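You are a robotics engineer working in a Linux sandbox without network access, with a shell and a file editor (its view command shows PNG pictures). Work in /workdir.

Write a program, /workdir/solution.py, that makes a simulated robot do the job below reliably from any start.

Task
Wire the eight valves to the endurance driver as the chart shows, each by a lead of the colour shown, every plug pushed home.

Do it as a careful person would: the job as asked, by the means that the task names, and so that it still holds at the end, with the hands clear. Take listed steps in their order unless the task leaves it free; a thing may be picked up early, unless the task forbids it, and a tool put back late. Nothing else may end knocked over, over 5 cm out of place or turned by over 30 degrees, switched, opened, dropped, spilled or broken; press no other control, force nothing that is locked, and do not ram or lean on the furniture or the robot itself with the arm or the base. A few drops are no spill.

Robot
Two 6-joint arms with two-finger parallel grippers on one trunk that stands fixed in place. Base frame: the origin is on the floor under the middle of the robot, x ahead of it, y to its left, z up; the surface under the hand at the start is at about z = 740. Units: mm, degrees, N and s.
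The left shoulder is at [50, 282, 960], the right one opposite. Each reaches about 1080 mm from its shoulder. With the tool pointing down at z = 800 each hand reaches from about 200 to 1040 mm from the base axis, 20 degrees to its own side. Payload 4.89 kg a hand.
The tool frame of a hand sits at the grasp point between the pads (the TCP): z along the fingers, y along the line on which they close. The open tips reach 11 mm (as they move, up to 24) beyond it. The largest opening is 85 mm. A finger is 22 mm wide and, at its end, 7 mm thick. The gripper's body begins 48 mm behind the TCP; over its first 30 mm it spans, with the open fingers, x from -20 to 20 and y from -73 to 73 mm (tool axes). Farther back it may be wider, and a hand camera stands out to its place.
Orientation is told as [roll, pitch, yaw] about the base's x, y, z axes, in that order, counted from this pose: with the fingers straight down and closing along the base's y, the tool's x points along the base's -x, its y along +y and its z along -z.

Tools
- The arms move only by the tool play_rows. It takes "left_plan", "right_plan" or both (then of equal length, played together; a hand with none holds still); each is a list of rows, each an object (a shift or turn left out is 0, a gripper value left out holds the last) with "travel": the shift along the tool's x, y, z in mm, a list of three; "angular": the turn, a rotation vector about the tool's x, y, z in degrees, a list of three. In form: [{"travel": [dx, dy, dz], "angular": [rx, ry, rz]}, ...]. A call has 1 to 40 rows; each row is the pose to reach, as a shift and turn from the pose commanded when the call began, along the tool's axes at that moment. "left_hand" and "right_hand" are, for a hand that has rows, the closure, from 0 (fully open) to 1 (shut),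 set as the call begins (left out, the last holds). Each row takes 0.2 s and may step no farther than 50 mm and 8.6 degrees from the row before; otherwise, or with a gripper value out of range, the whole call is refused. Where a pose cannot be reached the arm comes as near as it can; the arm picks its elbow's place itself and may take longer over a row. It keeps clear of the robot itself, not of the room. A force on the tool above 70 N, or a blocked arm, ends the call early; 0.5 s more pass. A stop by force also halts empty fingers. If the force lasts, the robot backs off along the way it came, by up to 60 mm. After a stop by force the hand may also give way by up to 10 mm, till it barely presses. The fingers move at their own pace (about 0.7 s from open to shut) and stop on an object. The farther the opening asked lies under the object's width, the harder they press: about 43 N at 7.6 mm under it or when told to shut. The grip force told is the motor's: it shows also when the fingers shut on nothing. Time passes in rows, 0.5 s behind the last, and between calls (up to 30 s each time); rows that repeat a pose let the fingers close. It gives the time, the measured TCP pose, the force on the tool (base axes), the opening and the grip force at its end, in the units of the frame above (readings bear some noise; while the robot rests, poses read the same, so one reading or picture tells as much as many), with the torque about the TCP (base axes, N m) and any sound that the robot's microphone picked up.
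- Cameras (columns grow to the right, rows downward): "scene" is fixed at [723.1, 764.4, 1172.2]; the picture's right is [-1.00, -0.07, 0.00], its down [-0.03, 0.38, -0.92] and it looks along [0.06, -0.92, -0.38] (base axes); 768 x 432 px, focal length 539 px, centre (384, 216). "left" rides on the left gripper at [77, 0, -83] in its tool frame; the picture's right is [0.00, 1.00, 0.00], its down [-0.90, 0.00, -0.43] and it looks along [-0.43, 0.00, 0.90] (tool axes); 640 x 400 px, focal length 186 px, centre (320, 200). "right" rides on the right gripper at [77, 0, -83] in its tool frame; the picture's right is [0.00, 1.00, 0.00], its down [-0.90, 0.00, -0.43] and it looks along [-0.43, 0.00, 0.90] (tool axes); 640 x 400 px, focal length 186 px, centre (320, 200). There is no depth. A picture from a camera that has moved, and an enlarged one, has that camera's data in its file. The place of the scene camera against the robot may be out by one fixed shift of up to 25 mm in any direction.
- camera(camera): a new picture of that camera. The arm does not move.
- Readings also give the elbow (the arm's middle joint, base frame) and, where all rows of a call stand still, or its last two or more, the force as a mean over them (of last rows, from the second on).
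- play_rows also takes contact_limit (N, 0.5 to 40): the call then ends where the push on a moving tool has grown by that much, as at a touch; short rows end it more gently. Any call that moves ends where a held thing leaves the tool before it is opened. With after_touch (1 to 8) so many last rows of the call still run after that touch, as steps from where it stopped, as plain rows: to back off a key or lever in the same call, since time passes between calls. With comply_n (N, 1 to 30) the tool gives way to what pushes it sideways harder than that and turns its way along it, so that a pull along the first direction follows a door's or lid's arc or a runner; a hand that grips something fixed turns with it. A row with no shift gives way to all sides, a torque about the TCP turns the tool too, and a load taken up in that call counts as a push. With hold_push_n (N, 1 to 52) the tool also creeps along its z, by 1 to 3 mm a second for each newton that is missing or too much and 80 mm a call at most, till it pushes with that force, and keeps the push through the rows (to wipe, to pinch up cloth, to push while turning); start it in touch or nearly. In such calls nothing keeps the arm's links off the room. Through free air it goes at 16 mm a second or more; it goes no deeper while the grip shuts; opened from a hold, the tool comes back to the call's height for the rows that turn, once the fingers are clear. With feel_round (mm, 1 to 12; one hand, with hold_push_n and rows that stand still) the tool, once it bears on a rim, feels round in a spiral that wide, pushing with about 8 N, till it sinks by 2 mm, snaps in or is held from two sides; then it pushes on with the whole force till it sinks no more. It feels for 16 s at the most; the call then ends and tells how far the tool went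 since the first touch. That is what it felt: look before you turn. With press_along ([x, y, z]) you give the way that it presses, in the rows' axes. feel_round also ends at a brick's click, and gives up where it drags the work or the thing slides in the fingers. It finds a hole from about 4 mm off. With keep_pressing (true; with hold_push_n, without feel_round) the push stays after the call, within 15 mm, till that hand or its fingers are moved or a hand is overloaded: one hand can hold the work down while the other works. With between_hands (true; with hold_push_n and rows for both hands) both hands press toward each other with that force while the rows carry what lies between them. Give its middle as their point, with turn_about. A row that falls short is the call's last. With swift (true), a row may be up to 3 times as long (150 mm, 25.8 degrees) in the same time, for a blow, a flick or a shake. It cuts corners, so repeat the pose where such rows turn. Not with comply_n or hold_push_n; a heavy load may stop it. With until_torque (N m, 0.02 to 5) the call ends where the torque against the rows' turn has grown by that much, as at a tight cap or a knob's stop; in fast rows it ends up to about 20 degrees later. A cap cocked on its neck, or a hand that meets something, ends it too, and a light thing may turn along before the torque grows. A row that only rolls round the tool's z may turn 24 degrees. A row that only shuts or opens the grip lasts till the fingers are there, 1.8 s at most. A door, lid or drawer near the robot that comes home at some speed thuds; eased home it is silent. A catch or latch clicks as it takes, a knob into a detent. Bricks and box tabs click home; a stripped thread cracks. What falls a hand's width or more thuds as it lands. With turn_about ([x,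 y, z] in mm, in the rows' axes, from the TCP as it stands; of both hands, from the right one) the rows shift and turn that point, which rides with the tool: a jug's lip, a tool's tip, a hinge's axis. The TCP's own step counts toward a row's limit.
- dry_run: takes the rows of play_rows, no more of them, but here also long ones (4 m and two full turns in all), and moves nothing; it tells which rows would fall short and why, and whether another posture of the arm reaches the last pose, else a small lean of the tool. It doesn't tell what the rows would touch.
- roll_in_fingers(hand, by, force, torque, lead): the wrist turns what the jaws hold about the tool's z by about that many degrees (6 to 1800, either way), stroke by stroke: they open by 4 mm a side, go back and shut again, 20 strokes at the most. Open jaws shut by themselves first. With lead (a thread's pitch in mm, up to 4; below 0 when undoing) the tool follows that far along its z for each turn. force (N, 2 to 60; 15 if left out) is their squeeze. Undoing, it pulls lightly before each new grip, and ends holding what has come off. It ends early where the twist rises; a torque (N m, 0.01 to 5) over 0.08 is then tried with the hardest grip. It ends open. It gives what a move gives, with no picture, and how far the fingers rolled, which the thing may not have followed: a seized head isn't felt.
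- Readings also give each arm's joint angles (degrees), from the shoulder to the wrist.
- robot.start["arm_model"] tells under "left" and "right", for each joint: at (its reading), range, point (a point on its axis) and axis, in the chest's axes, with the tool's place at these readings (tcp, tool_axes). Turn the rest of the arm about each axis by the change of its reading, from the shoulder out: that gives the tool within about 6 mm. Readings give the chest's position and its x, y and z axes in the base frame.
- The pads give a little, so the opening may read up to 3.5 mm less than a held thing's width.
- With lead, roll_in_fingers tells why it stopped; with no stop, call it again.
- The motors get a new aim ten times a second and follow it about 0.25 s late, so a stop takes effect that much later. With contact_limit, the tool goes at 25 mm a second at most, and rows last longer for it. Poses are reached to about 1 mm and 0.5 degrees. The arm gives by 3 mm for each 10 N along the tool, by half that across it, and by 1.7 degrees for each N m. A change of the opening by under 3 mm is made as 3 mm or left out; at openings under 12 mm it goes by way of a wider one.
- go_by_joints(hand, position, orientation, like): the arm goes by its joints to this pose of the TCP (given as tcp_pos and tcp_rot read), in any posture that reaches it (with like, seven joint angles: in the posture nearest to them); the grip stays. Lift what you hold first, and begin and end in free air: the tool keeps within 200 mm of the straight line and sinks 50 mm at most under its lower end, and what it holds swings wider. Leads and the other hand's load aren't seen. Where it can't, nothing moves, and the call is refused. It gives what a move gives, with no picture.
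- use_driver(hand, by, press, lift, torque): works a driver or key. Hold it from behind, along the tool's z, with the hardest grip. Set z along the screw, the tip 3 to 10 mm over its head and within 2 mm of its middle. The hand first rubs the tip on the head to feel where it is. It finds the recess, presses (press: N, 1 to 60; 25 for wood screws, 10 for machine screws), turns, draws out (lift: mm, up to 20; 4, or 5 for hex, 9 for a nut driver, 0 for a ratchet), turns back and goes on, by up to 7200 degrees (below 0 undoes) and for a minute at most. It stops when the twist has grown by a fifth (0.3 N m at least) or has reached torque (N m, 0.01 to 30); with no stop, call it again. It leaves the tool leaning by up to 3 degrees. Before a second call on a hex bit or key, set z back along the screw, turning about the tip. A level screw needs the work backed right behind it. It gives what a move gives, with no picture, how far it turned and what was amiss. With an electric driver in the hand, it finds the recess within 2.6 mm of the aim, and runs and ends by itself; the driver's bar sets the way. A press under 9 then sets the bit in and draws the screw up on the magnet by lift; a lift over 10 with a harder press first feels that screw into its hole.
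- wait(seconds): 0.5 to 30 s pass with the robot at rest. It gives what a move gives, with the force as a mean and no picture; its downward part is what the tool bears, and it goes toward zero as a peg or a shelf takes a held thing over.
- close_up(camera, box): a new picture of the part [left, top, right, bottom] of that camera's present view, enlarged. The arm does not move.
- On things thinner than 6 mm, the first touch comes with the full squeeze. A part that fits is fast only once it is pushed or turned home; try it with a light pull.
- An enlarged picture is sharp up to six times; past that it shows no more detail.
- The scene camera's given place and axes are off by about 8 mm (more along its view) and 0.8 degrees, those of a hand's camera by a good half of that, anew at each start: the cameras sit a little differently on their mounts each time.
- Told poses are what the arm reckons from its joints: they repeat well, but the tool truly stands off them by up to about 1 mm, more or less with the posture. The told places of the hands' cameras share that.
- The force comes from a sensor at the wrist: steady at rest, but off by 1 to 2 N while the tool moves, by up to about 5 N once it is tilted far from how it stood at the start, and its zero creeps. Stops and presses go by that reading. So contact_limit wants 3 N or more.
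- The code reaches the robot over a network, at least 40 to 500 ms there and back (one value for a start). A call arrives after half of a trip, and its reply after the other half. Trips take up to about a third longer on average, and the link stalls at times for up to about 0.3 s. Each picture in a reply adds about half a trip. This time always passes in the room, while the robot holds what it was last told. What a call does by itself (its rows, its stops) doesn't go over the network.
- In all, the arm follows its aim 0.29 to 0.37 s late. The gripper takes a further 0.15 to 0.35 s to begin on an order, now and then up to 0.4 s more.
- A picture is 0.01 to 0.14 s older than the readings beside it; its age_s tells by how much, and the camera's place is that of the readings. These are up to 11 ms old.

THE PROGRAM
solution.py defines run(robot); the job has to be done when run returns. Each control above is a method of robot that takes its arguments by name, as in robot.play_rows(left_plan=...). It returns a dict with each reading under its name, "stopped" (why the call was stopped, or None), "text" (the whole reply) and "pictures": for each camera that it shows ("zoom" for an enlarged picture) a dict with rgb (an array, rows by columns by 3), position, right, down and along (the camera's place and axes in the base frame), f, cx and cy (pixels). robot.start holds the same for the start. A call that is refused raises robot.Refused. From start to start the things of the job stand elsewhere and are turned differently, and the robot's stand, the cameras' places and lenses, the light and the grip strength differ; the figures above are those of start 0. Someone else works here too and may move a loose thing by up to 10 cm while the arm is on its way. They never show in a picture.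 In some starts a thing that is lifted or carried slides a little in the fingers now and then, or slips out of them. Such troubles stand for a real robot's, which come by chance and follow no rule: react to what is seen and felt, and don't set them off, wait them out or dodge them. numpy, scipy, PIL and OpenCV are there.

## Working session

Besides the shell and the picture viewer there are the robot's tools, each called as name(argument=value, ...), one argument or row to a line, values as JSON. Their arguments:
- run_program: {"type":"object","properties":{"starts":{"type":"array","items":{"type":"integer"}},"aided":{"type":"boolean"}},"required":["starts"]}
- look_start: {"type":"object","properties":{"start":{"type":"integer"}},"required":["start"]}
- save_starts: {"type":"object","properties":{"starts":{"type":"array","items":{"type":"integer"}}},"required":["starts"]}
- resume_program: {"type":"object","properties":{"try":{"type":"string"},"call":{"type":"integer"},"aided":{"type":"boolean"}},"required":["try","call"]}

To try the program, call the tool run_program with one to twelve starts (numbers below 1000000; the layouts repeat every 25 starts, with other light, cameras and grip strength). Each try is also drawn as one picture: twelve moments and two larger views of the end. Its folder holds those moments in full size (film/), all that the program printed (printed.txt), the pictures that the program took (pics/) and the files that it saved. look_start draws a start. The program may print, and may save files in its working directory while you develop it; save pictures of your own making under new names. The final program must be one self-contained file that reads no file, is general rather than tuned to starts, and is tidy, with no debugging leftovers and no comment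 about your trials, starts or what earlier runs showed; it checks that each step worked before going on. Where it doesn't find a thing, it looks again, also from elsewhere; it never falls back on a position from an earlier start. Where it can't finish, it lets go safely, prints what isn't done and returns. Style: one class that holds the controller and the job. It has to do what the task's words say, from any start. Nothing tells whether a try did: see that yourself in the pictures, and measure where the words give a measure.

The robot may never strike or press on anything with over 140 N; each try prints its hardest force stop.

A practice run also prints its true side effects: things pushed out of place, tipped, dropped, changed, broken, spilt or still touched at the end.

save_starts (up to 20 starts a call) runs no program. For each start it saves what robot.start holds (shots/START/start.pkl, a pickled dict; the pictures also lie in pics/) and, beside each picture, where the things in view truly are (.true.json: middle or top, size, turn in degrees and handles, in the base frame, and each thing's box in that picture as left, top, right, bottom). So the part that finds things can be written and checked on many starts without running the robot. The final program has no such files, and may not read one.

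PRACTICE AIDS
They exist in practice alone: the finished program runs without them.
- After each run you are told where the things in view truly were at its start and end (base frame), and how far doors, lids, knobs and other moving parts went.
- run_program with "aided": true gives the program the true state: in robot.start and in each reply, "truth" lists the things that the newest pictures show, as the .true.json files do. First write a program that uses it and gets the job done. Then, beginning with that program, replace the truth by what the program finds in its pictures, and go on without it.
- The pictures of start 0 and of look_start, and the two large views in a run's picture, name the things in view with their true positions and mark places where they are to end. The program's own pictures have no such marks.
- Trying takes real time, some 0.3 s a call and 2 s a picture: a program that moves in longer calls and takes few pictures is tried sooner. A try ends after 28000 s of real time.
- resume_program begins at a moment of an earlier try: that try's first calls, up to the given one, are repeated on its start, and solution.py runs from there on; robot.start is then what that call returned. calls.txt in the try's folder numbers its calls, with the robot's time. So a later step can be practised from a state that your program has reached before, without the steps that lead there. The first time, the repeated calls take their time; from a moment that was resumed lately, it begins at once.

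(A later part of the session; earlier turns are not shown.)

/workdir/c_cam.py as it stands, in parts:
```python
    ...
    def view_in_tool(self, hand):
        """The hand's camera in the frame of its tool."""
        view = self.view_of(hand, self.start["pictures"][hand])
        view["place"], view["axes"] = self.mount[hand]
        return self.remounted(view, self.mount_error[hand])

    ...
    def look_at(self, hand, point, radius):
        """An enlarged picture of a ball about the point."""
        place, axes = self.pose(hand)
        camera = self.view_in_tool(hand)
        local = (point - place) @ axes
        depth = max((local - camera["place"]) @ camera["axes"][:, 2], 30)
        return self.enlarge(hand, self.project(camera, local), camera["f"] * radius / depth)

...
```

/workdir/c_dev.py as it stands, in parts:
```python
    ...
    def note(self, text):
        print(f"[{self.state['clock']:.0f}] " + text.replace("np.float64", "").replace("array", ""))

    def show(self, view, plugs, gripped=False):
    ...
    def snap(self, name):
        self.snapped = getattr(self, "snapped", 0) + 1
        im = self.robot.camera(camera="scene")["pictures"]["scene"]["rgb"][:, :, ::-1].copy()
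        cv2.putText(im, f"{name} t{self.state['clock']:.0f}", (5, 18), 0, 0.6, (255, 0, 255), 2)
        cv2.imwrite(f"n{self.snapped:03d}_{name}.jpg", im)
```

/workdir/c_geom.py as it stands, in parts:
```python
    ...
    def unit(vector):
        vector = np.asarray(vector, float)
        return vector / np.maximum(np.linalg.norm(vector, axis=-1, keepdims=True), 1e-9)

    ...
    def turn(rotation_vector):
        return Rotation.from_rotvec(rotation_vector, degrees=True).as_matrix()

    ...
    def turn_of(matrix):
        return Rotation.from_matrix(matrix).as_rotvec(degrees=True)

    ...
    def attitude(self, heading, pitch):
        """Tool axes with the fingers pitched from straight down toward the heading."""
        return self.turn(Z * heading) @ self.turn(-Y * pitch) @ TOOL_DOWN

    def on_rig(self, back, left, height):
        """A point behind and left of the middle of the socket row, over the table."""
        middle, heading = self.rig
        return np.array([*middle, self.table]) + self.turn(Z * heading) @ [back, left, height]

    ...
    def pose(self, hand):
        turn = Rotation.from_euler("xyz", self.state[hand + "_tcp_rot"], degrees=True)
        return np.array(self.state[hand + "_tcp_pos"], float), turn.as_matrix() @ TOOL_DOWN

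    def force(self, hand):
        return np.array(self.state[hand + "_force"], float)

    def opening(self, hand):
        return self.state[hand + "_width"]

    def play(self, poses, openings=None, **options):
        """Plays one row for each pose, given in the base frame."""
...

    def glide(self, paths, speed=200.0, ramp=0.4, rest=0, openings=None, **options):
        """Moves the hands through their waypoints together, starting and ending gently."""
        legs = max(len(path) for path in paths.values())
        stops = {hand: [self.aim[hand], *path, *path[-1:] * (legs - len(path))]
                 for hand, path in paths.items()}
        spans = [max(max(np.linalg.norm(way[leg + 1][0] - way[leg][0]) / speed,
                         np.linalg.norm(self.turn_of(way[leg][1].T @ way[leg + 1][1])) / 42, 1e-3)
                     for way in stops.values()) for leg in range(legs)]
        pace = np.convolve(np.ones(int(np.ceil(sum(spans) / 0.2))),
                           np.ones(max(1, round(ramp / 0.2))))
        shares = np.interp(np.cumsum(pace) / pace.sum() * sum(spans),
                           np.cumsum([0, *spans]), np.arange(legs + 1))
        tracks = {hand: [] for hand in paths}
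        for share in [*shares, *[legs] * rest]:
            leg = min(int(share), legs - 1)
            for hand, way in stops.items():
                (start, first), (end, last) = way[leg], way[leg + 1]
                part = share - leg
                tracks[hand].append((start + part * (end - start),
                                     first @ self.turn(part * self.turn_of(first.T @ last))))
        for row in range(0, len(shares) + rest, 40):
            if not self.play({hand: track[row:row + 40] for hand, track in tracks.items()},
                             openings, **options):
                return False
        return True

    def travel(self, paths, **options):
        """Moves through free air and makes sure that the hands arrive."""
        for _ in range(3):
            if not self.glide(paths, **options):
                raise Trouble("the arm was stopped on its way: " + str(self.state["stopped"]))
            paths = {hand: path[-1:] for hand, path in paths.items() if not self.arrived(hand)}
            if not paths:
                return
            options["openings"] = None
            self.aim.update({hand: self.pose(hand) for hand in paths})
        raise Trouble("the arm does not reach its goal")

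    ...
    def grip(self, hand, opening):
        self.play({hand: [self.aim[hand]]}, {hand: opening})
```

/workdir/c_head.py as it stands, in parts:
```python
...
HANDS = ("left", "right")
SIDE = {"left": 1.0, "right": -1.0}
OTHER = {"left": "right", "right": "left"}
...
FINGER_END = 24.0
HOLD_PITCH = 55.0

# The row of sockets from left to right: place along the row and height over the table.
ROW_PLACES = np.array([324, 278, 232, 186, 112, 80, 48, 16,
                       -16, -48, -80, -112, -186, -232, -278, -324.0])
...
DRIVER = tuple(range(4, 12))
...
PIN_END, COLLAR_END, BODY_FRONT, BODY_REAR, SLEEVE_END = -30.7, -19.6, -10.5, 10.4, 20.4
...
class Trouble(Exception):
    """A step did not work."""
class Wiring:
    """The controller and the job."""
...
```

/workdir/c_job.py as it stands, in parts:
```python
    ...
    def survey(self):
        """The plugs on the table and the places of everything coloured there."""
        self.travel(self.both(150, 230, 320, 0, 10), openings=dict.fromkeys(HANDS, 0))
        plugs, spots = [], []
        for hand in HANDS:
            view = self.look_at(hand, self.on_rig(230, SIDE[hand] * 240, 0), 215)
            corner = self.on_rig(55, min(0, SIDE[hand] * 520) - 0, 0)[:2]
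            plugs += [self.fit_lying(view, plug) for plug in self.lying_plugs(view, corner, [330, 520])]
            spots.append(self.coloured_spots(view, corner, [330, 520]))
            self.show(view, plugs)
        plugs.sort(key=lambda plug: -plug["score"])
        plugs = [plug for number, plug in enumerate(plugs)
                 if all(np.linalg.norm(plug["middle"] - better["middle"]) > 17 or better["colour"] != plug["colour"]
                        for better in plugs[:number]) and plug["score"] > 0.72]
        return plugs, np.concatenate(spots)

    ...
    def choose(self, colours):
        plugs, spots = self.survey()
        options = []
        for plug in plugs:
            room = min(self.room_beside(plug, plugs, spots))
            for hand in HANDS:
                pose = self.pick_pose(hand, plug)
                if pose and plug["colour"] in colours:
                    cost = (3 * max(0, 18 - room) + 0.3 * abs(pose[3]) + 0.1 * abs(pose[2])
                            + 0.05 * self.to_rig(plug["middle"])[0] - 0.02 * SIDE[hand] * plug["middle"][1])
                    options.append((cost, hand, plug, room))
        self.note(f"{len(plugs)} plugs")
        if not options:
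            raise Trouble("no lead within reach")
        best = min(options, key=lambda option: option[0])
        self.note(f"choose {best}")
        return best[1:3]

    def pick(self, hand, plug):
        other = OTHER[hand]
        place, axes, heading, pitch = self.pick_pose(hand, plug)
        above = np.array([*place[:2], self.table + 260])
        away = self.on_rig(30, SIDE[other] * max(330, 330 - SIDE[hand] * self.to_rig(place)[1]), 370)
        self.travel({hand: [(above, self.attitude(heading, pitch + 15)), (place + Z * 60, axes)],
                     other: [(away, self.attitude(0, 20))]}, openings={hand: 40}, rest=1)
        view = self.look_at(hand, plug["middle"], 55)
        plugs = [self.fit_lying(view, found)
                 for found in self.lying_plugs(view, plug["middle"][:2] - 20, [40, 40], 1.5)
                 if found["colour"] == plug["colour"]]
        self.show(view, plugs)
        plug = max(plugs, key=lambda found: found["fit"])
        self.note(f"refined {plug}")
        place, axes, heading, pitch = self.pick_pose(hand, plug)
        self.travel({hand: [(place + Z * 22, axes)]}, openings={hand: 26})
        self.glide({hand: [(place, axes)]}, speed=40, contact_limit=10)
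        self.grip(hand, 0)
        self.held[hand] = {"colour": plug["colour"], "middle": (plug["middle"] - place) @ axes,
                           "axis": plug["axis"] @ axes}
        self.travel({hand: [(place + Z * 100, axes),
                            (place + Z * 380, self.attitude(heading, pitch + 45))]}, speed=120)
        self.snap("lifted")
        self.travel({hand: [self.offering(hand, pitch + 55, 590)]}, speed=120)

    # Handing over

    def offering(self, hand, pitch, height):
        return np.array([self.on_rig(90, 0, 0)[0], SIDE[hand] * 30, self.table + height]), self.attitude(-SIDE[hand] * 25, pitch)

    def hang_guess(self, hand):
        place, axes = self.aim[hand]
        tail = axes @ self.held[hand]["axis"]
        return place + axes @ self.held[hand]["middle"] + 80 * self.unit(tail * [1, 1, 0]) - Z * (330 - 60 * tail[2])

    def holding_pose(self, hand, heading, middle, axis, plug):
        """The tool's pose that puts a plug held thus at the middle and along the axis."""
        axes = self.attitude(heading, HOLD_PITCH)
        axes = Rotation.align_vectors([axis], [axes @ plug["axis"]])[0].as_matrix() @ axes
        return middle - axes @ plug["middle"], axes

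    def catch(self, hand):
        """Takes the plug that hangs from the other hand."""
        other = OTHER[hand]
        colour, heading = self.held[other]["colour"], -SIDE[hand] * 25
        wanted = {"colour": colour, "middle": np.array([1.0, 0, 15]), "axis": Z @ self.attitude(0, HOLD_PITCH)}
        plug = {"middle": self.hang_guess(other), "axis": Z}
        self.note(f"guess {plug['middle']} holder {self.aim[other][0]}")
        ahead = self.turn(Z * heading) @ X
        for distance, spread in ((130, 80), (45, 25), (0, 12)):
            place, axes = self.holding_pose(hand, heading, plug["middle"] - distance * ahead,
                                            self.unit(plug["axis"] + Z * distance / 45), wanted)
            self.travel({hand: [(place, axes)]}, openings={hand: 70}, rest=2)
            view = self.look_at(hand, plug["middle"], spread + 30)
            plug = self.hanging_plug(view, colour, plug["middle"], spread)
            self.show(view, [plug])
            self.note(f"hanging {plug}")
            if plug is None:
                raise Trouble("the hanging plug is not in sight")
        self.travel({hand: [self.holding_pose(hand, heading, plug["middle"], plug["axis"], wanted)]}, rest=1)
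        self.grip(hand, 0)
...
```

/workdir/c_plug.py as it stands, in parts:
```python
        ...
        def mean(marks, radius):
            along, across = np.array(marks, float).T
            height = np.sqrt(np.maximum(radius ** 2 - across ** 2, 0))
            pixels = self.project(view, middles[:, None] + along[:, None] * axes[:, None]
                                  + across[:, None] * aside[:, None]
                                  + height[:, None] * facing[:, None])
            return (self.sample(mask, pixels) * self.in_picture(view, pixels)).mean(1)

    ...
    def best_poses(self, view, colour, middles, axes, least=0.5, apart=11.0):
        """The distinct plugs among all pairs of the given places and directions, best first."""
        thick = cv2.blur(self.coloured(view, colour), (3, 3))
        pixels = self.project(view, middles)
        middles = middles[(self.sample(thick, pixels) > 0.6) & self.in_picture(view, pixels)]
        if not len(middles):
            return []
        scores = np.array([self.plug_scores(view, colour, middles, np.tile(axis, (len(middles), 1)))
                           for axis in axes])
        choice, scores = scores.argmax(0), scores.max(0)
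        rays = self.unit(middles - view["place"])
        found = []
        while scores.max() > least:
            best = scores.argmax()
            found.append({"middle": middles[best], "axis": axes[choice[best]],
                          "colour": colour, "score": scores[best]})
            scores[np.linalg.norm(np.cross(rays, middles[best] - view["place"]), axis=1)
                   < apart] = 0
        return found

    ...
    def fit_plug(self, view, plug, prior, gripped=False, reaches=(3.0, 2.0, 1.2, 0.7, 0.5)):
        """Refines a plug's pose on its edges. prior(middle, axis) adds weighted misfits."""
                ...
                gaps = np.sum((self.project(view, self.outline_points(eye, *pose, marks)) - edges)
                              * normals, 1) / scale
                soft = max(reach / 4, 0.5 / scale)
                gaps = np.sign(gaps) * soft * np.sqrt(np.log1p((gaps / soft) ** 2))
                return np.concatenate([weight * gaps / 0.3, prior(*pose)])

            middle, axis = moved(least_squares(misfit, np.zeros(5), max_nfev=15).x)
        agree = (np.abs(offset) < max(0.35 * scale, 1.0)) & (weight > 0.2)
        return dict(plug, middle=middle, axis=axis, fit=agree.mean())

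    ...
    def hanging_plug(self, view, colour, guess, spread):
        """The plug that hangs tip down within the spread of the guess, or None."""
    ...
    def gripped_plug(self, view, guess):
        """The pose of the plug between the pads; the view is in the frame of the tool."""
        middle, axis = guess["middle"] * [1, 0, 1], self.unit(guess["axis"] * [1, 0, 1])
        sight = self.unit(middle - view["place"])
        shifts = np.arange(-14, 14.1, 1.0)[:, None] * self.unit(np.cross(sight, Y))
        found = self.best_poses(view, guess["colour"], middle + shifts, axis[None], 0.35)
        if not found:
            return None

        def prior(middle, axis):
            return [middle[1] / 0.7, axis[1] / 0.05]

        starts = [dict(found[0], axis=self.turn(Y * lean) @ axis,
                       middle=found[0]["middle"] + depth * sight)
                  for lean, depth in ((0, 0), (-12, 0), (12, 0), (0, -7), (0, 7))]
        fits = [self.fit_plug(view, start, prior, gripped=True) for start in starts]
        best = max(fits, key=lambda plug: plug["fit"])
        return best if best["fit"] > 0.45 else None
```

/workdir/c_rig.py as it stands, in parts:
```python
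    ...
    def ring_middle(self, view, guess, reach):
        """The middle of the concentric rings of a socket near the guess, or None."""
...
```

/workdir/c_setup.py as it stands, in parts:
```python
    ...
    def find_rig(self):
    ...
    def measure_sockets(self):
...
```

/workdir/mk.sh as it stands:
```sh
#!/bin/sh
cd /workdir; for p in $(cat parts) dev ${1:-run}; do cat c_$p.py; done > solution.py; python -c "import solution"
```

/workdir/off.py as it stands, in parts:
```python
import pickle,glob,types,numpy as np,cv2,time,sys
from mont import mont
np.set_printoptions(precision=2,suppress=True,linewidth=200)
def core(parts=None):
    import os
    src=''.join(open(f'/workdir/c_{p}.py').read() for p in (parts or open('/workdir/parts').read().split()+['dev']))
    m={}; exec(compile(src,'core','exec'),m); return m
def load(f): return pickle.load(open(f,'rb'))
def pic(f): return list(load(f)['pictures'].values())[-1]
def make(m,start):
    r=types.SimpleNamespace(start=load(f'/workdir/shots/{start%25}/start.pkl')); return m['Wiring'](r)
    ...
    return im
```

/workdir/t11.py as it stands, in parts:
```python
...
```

View /workdir/v/a.png

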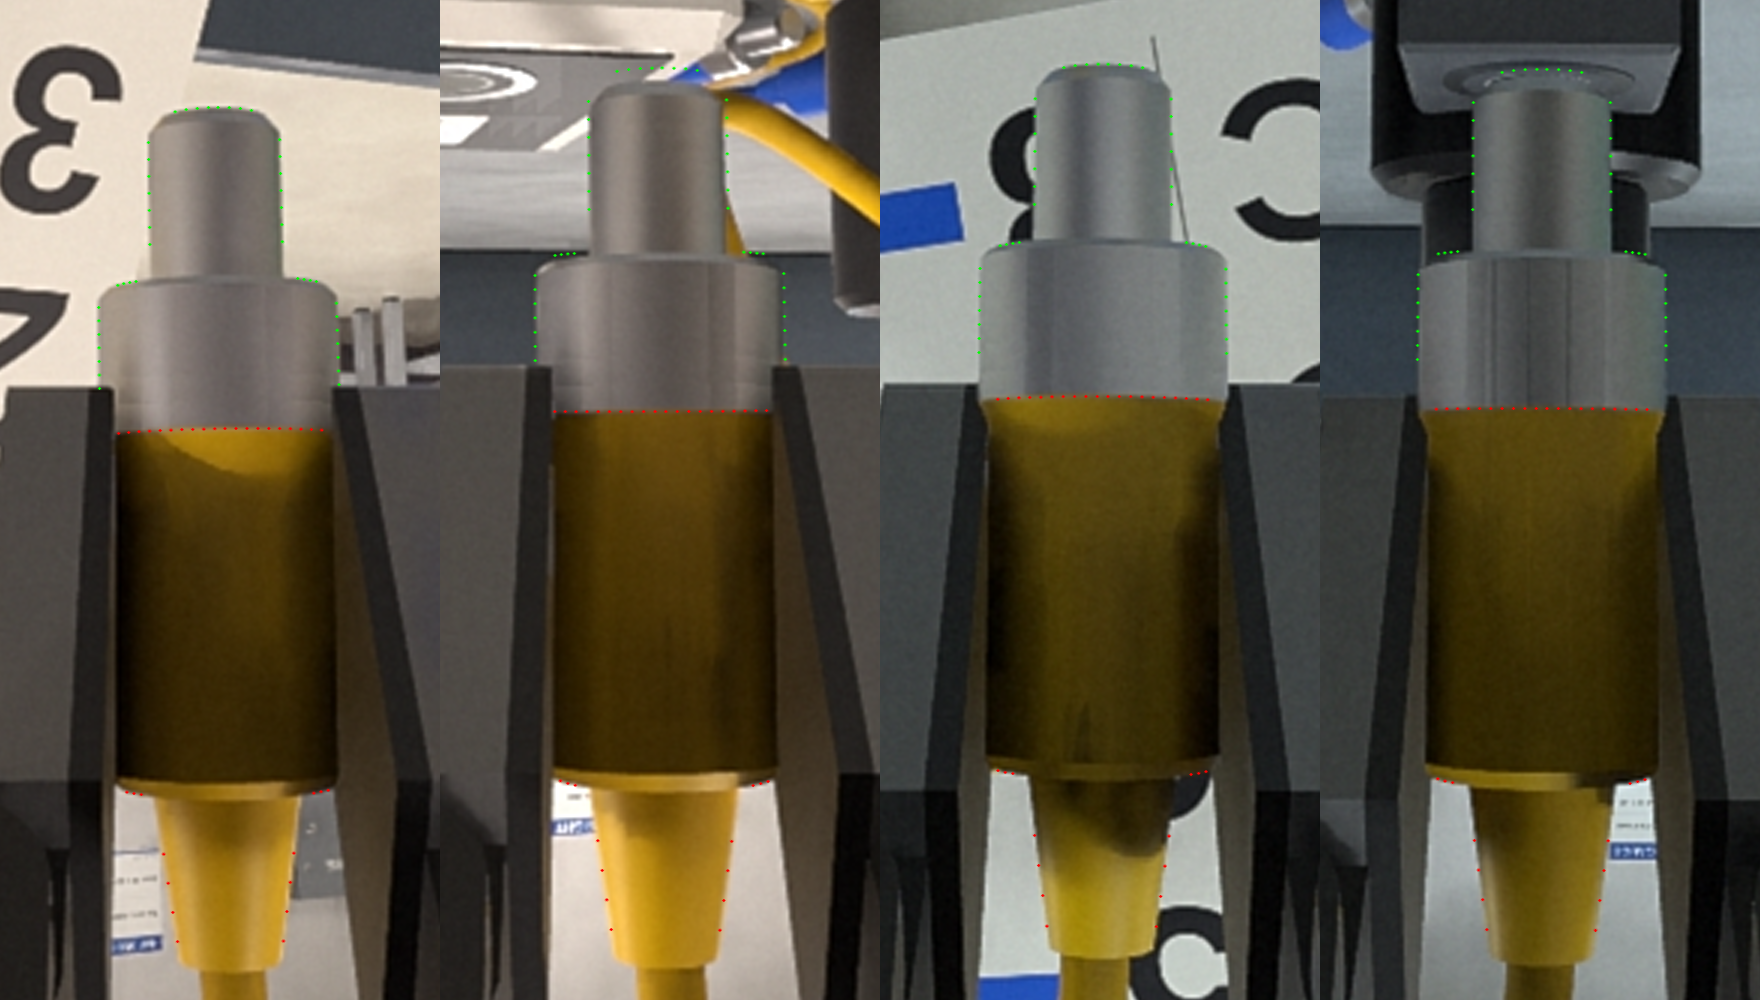

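```bash
cd /workdir; python - <<'E'
s=open('c_geom.py').read()
a=s.index("    def glide("); b=s.index("    def travel(")
s=s[:a]+'''    def glide(self, paths, speed=200.0, ramp=0.4, rest=0, openings=None, **options):
        """Moves the hands through their waypoints together, smoothed over the ramp's time."""
        legs = max(len(path) for path in paths.values())
        ways = {hand: np.array([[*place, *self.turn_of(self.aim[hand][1].T @ axes)]
                                for place, axes in [self.aim[hand], *path]
                                + path[-1:] * (legs - len(path))])
                for hand, path in paths.items()}
        steps = np.diff(list(ways.values()), axis=1)
        times = np.cumsum([0, *np.maximum(np.linalg.norm(steps[..., :3], axis=2) / speed,
                                          np.linalg.norm(steps[..., 3:], axis=2) / 42).max(0)])
        count, window = max(1, int(np.ceil(times[-1] / 0.2))), max(1, round(ramp / 0.2))
        moments = np.arange(2 - window, count + window + rest) * times[-1] / count
        tracks = {}
        for hand, way in ways.items():
            rows = np.array([np.convolve(np.interp(moments, times, values),
                                         np.ones(window) / window, "valid") for values in way.T]).T
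            tracks[hand] = [(row[:3], self.aim[hand][1] @ self.turn(row[3:])) for row in rows]
        return all(self.play({hand: track[row:row + 40] for hand, track in tracks.items()},
                             openings, **options) for row in range(0, len(rows), 40))

'''+s[b:]
open('c_geom.py','w').write(s)

s=open('c_plug.py').read()
s=s.replace('''            scores[np.linalg.norm(np.cross(rays, middles[best] - view["place"]), axis=1)
                   < apart] = 0
''','''            for along in (0, 8, 16):
                point = middles[best] + along * axes[choice[best]] - view["place"]
                scores[np.linalg.norm(np.cross(rays, point), axis=1) < apart] = 0
''')
s=s.replace('''        return dict(plug, middle=middle, axis=axis, fit=agree.mean())''','''        support = np.mean(np.minimum(edge[:, len(steps) // 2], 1.5))
        return dict(plug, middle=middle, axis=axis, fit=agree.mean(), support=support)''')
a=s.index("        starts = [dict(found[0]"); 
s=s[:a]+'''        def best_of(plug, changes, reaches):
            return max((self.fit_plug(view, dict(plug, axis=self.turn(Y * lean) @ plug["axis"],
                                                 middle=plug["middle"] + depth * sight),
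                                      prior, True, reaches) for lean, depth in changes),
                       key=lambda fitted: fitted["support"])

        plug = best_of(found[0], [(0, 0), (-12, 0), (12, 0), (0, -7), (0, 7)], (3.0, 2.0, 1.2, 0.7))
        plug = best_of(plug, [(lean, depth) for lean in (-4, 0, 4) for depth in (-3, 0, 3)],
                       (0.5, 0.3, 0.3))
        return plug if plug["fit"] > 0.5 else None

'''
open('c_plug.py','w').write(s)
E
python t11.py
```

```text
008_start4/s008 [ 845.37    8.4  1013.13] [ 0.26 -0.15  0.95] 0.94
008_start4/s009 [ 843.53    9.96 1012.86] [ 0.26 -0.15  0.95] 0.95
008_start4/s010 [ 843.13   10.29 1012.94] [ 0.26 -0.15  0.95] 0.92
008_start0/s008 [ 830.93    0.88 1014.27] [0.07 0.18 0.98] 0.79
008_start0/s009 [ 828.82   -0.98 1014.15] [0.08 0.18 0.98] 0.92
008_start0/s010 [ 828.14   -1.07 1014.35] [0.08 0.18 0.98] 0.89
1 [ 842.23   10.57 1013.44] [ 0.25 -0.15  0.96] 0.86
3 [ 843.19   10.   1013.4 ] [ 0.27 -0.15  0.95] 0.96
4 [ 842.05   10.46 1013.47] [ 0.25 -0.15  0.96] 0.85
6 [ 842.18   10.49 1013.33] [ 0.25 -0.15  0.96] 0.92
8 [ 842.18   10.54 1013.42] [ 0.24 -0.14  0.96] 0.82
10 [ 841.82   10.48 1013.62] [ 0.24 -0.14  0.96] 0.93
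12 [ 842.17   10.72 1013.39] [ 0.25 -0.15  0.96] 0.84
008_start4/s007 tip [23.05 -0.75 35.04] old [23.37 -0.8  34.95] [-0.81  0.01 -0.58] 1.0 0.33
008_start4/s015 tip [22.74 -0.51 35.55] old [24.94 -0.6  33.21] [-0.82  0.   -0.58] 0.91 0.48
008_start4/s011 tip [26.89 -0.13 32.67] old [27.25 -0.13 32.36] [-0.81 -0.   -0.59] 0.97 0.29
008_start4/s012 tip [28.11 -0.18 31.3 ] old [27.15 -0.25 32.68] [-0.83 -0.   -0.55] 0.96 0.44
008_start0/s007 tip [36.38 -0.48 20.48] old [38.54 -0.24 17.44] [-0.84  0.01 -0.55] 0.97 0.4
008_start0/s012 tip [36.41 -0.34 20.44] old [38.67 -0.25 17.69] [-0.84  0.   -0.54] 0.94 0.47
008_start0/s011 tip [25.76 -0.87 33.71] old [28.11 -0.84 31.14] [-0.81  0.   -0.59] 0.86 0.37
```

```bash
cd /workdir; python - <<'E'
s=open('c_job.py').read()
a=s.index("        self.travel({hand: [(place + Z * 100, axes),")
s=s[:a]+'''        self.travel({hand: [(place + Z * 100, axes),
                            (place + Z * 400, self.attitude(heading, pitch + 45))]}, speed=120, ramp=1.2)
        self.snap("lifted")

    # Handing over

    def station(self, hand, aside, height):
        """A place over the free table, straight ahead of the robot."""
        return np.array([self.on_rig(125, 0, 0)[0], SIDE[hand] * aside, self.table + height])

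    def offering(self, hand):
        """The tool's axes with which the cord leaves the held plug upward and ahead."""
        tail = self.held[hand]["axis"]
        return self.attitude(-SIDE[hand] * 25,
                             np.clip(np.degrees(np.arctan2(tail[2], -tail[0])) + 72, 38, 75))

    def hang_from(self, hand):
        """Lets the lead hang from this hand alone."""
        other = OTHER[hand]
        high = self.station(hand, 25, 510), self.offering(hand)
        if other not in self.held:
            self.travel({hand: [(self.aim[hand][0] + Z * max(0, high[0][2] - 50 - self.aim[hand][0][2]), high[1]), high]},
                        speed=120, ramp=1.2)
            return
        low = self.station(other, 0, 215) + 40 * X, self.offering(other)
        self.travel({hand: [(self.station(hand, 115, 360), high[1]), high],
                     other: [(self.station(other, 115, 360), low[1]), low]}, speed=120)
        self.grip(other, 70)
        del self.held[other]

    def holding_pose(self, heading, middle, axis, plug):
        """The tool's pose that puts a plug held thus at the middle and along the axis."""
        axes = self.attitude(heading, HOLD_PITCH)
        axes = Rotation.align_vectors([axis], [axes @ plug["axis"]])[0].as_matrix() @ axes
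        return middle - axes @ plug["middle"], axes

    def sight_hanging(self, hand, plug, spread):
        view = self.look_at(hand, plug["middle"], spread + 30)
        found = self.hanging_plug(view, plug["colour"], plug["middle"], spread)
        self.show(view, [found])
        self.note(f"hanging {self.brief(found)}")
        if found is None:
            raise Trouble("the hanging plug is not in sight")
        return found

    def catch(self, hand):
        """Takes the plug that hangs from the other hand."""
        other, heading = OTHER[hand], -SIDE[hand] * 25
        place, axes = self.aim[other]
        wanted = dict(self.held[other], middle=HOLD_PLACE, axis=Z @ self.attitude(0, HOLD_PITCH))
        plug = dict(wanted, middle=place + 45 * self.unit(axes[:, 2] * [1, 1, 0]) - 300 * Z, axis=Z)
        ahead = self.turn(Z * heading) @ X
        for distance, spread in ((130, 80), (55, 40)):
            self.travel({hand: [self.holding_pose(heading, plug["middle"] - distance * ahead, Z, wanted)]},
                        openings={hand: 70}, rest=1)
            plug = self.sight_hanging(hand, plug, spread)
        seen = [plug]
        while len(seen) < 3 or (len(seen) < 14 and np.ptp([one["middle"] for one in seen[-3:]], axis=0).max() > 4):
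            if len(seen) > 2:
                self.robot.wait(seconds=0.9)
            seen.append(self.sight_hanging(hand, plug, 35))
        plug = dict(plug, **{key: np.mean([one[key] for one in seen[-3:]], 0) for key in ("middle", "axis")})
        self.travel({hand: [self.holding_pose(heading, plug["middle"], self.unit(plug["axis"]), wanted)]}, speed=100, rest=1)
        self.grip(hand, 0)
        self.held[hand] = wanted
        self.measure_held(hand)

    def measure_held(self, hand):
        plug = self.held[hand]
        place, axes = self.pose(hand)
        view = self.look_at(hand, place + axes @ (plug["middle"] - 5 * plug["axis"]), 30)
        camera = self.view_in_tool(hand)
        view.update(place=camera["place"], axes=camera["axes"])
        found = self.gripped_plug(view, plug)
        self.show(view, [found], True)
        self.note(f"held {hand} {self.brief(found)} width {self.opening(hand)}")
        if found is None:
            raise Trouble("the plug is not between the fingers")
        self.held[hand] = found

    # Plugging in

    def seat_pose(self, hand, socket, back, left, height):
        """The pose that holds the face of the plug's collar so far from the socket."""
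        middle = self.sockets[hand][socket] + self.turn(Z * self.rig[1]) @ [back, left, height - COLLAR_END]
        return self.holding_pose(self.rig[1] - SIDE[hand] * 15 * (socket in DRIVER), middle, Z, self.held[hand])

    def plug_in(self, hand, socket):
        self.measure_held(hand)
        for height in (55, 14):
            self.travel({hand: [self.seat_pose(hand, socket, 0, 0, height)]}, speed=60, rest=1)
            view = self.look_at(hand, self.sockets[hand][socket], 20)
            self.show(view, [])
            ring = self.ring_middle(view, self.sockets[hand][socket], 4)
            self.note(f"ring at {height}: {None if ring is None else ring - self.sockets[hand][socket]}")
        for back, left in ((0, 0), (1.6, 0), (-1.6, 0), (3.2, 0), (-3.2, 0)):
            self.travel({hand: [self.seat_pose(hand, socket, back, left, 13)]}, speed=30, ramp=0.2)
            zero = self.force(hand)
            for height in (5, 0, -4, -7, -9):
                self.glide({hand: [self.seat_pose(hand, socket, back, left, height)]}, speed=15, ramp=0.2)
                off = self.pose(hand)[0] - self.seat_pose(hand, socket, 0, 0, 0)[0]
                self.note(f"push {back} {height}: off {off} F {self.force(hand) - zero} {'snap' in self.state['text']}")
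                snapped = "snap" in self.state["text"]
                if snapped or off[2] > 8.5:
                    break
            if snapped:
                break
            self.travel({hand: [self.seat_pose(hand, socket, back, left, 13)]}, speed=30, ramp=0.2)
        else:
            raise Trouble("no snap")
        self.glide({hand: [self.seat_pose(hand, socket, back, left, 0)]}, speed=15, ramp=0.2)
        self.note(f"relaxed: off {self.pose(hand)[0] - self.seat_pose(hand, socket, 0, 0, 0)[0]} F {self.force(hand) - zero}")
        self.grip(hand, 23)
        self.show(self.look_at(hand, self.sockets[hand][socket] + 15 * Z, 30), [])
        place, axes = self.aim[hand]
        self.plugged[socket] = self.held.pop(hand)["colour"]
        self.travel({hand: [(place - 60 * self.unit(axes[:, 2] * [1, 1, 0]) + 5 * Z, axes)]}, speed=80)

    def connect(self, link):
        channel, valve, _ = link
        first = "left" if valve < channel else "right"
        second = OTHER[first]
        aside = ROW_PLACES[valve] - ROW_PLACES[channel] - SIDE[first] * 180
        self.travel({hand: [self.holding_pose(-SIDE[hand] * 15, self.station(hand, 115, 340), Z, self.held[hand])]
                     for hand in HANDS}, speed=120)
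        self.travel({first: [self.seat_pose(first, valve, 60, 0, 150), self.seat_pose(first, valve, 30, 0, 95)],
                     second: [self.seat_pose(second, channel, 110, aside, 165), self.seat_pose(second, channel, 110, aside, 120)]}, speed=120)
        self.snap("behind")
        self.plug_in(first, valve)
        place, axes = self.aim[first]
        self.travel({first: [(place + Y * SIDE[first] * 60 + Z * 100, axes), (place + Y * SIDE[first] * 120 + Z * 250, axes)]})
        self.snap("half")
        self.travel({second: [self.seat_pose(second, channel, 60, 0, 95)]}, speed=100)
        self.plug_in(second, channel)
        place, axes = self.aim[second]
        self.travel({second: [(place + Z * 250, axes)]})
        self.snap("done")

    def wire(self, links):
        hand, plug = self.choose({link[2] for link in links})
        link = next(link for link in links if link[2] == plug["colour"])
        self.pick(hand, plug)
        self.hang_from(hand)
        self.catch(OTHER[hand])
        self.hang_from(OTHER[hand])
        self.catch(hand)
        self.connect(link)
        links.remove(link)
'''
s=s.replace('''        plugs.sort(key=lambda plug: -plug["score"])
        plugs = [plug for number, plug in enumerate(plugs)
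                 if all(np.linalg.norm(plug["middle"] - better["middle"]) > 17 or better["colour"] != plug["colour"]
                        for better in plugs[:number]) and plug["score"] > 0.72]
''','''        plugs.sort(key=lambda plug: -plug["score"])
        plugs = [plug for number, plug in enumerate(plugs)
                 if all(np.linalg.norm(plug["middle"] - better["middle"]) > 10 for better in plugs[:number])]
''').replace('self.note(f"choose {best}")','self.note(f"choose {best[0]:.1f} {best[1]} {self.brief(best[2])} room {best[3]:.1f}")').replace('self.note(f"refined {plug}")','self.note(f"refined {self.brief(plug)}")')
open('c_job.py','w').write(s)
s=open('c_head.py').read()
s=s.replace('HOLD_PITCH = 55.0\n','HOLD_PITCH, HOLD_PLACE = 55.0, np.array([2.5, 0.0, 15.0])\n')
open('c_head.py','w').write(s)
E
cat >> c_dev.py <<'E'

    def brief(self, p):
        if p is None:
            return "None"
        return f"{p['colour']} {p['middle']} {p['axis']} tip {p['middle'] + PIN_END * p['axis']} s{p.get('score', 0):.2f} f{p.get('fit', 0):.2f}"


class Counted:
    """Counts calls and stores the controller's state, so that a try can be resumed."""

    def __init__(self, robot):
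        self.real, self.start, self.calls, self.owner = robot, robot.start, 0, None

    def __getattr__(self, name):
        def call(**options):
            self.calls += 1
            return getattr(self.real, name)(**options)
        return call


def dev_controller(robot):
    import glob, pickle
    np.set_printoptions(precision=2, suppress=True, linewidth=200)
    proxy = Counted(robot)
    if robot.start["clock"] == 0:
        return Wiring(proxy)
    for name in sorted(glob.glob("/workdir/runs/*/ck_*.pkl"), reverse=True):
        if abs(float(name.split("_t")[-1][:-4]) - robot.start["clock"]) < 0.06:
            saved, calls = pickle.load(open(name, "rb"))
            if np.allclose(saved["state"]["left_tcp_pos"], robot.start["left_tcp_pos"], atol=0.5):
                W = Wiring.__new__(Wiring)
                W.__dict__.update(saved, robot=proxy)
                proxy.calls = calls
                print("resumed from", name)
                return W
    raise SystemExit("no checkpoint")


def checkpoint(W):
    import pickle
    saved = {k: v for k, v in W.__dict__.items() if k != "robot"}
    saved["start"] = dict(W.start, pictures={h: dict(W.start["pictures"][h]) for h in HANDS})
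    pickle.dump((saved, W.robot.calls), open(f"ck_{W.robot.calls:04d}_t{W.state['clock']:.1f}.pkl", "wb"))
    W.note(f"checkpoint call {W.robot.calls}")
E
cat > c_run.py <<'E'


def run(robot):
    W = dev_controller(robot)
    if not W.links:
        W.find_rig()
        W.measure_sockets()
        W.links = [(6, 3, "blue"), (4, 1, "yellow"), (7, 2, "yellow"), (5, 0, "blue"), (9, 12, "yellow"), (11, 14, "blue"), (8, 13, "blue"), (10, 15, "yellow")]
    for _ in range(4):
        checkpoint(W)
        W.wire(W.links)
    checkpoint(W)
E
./mk.sh
```

```text
(no output)
```

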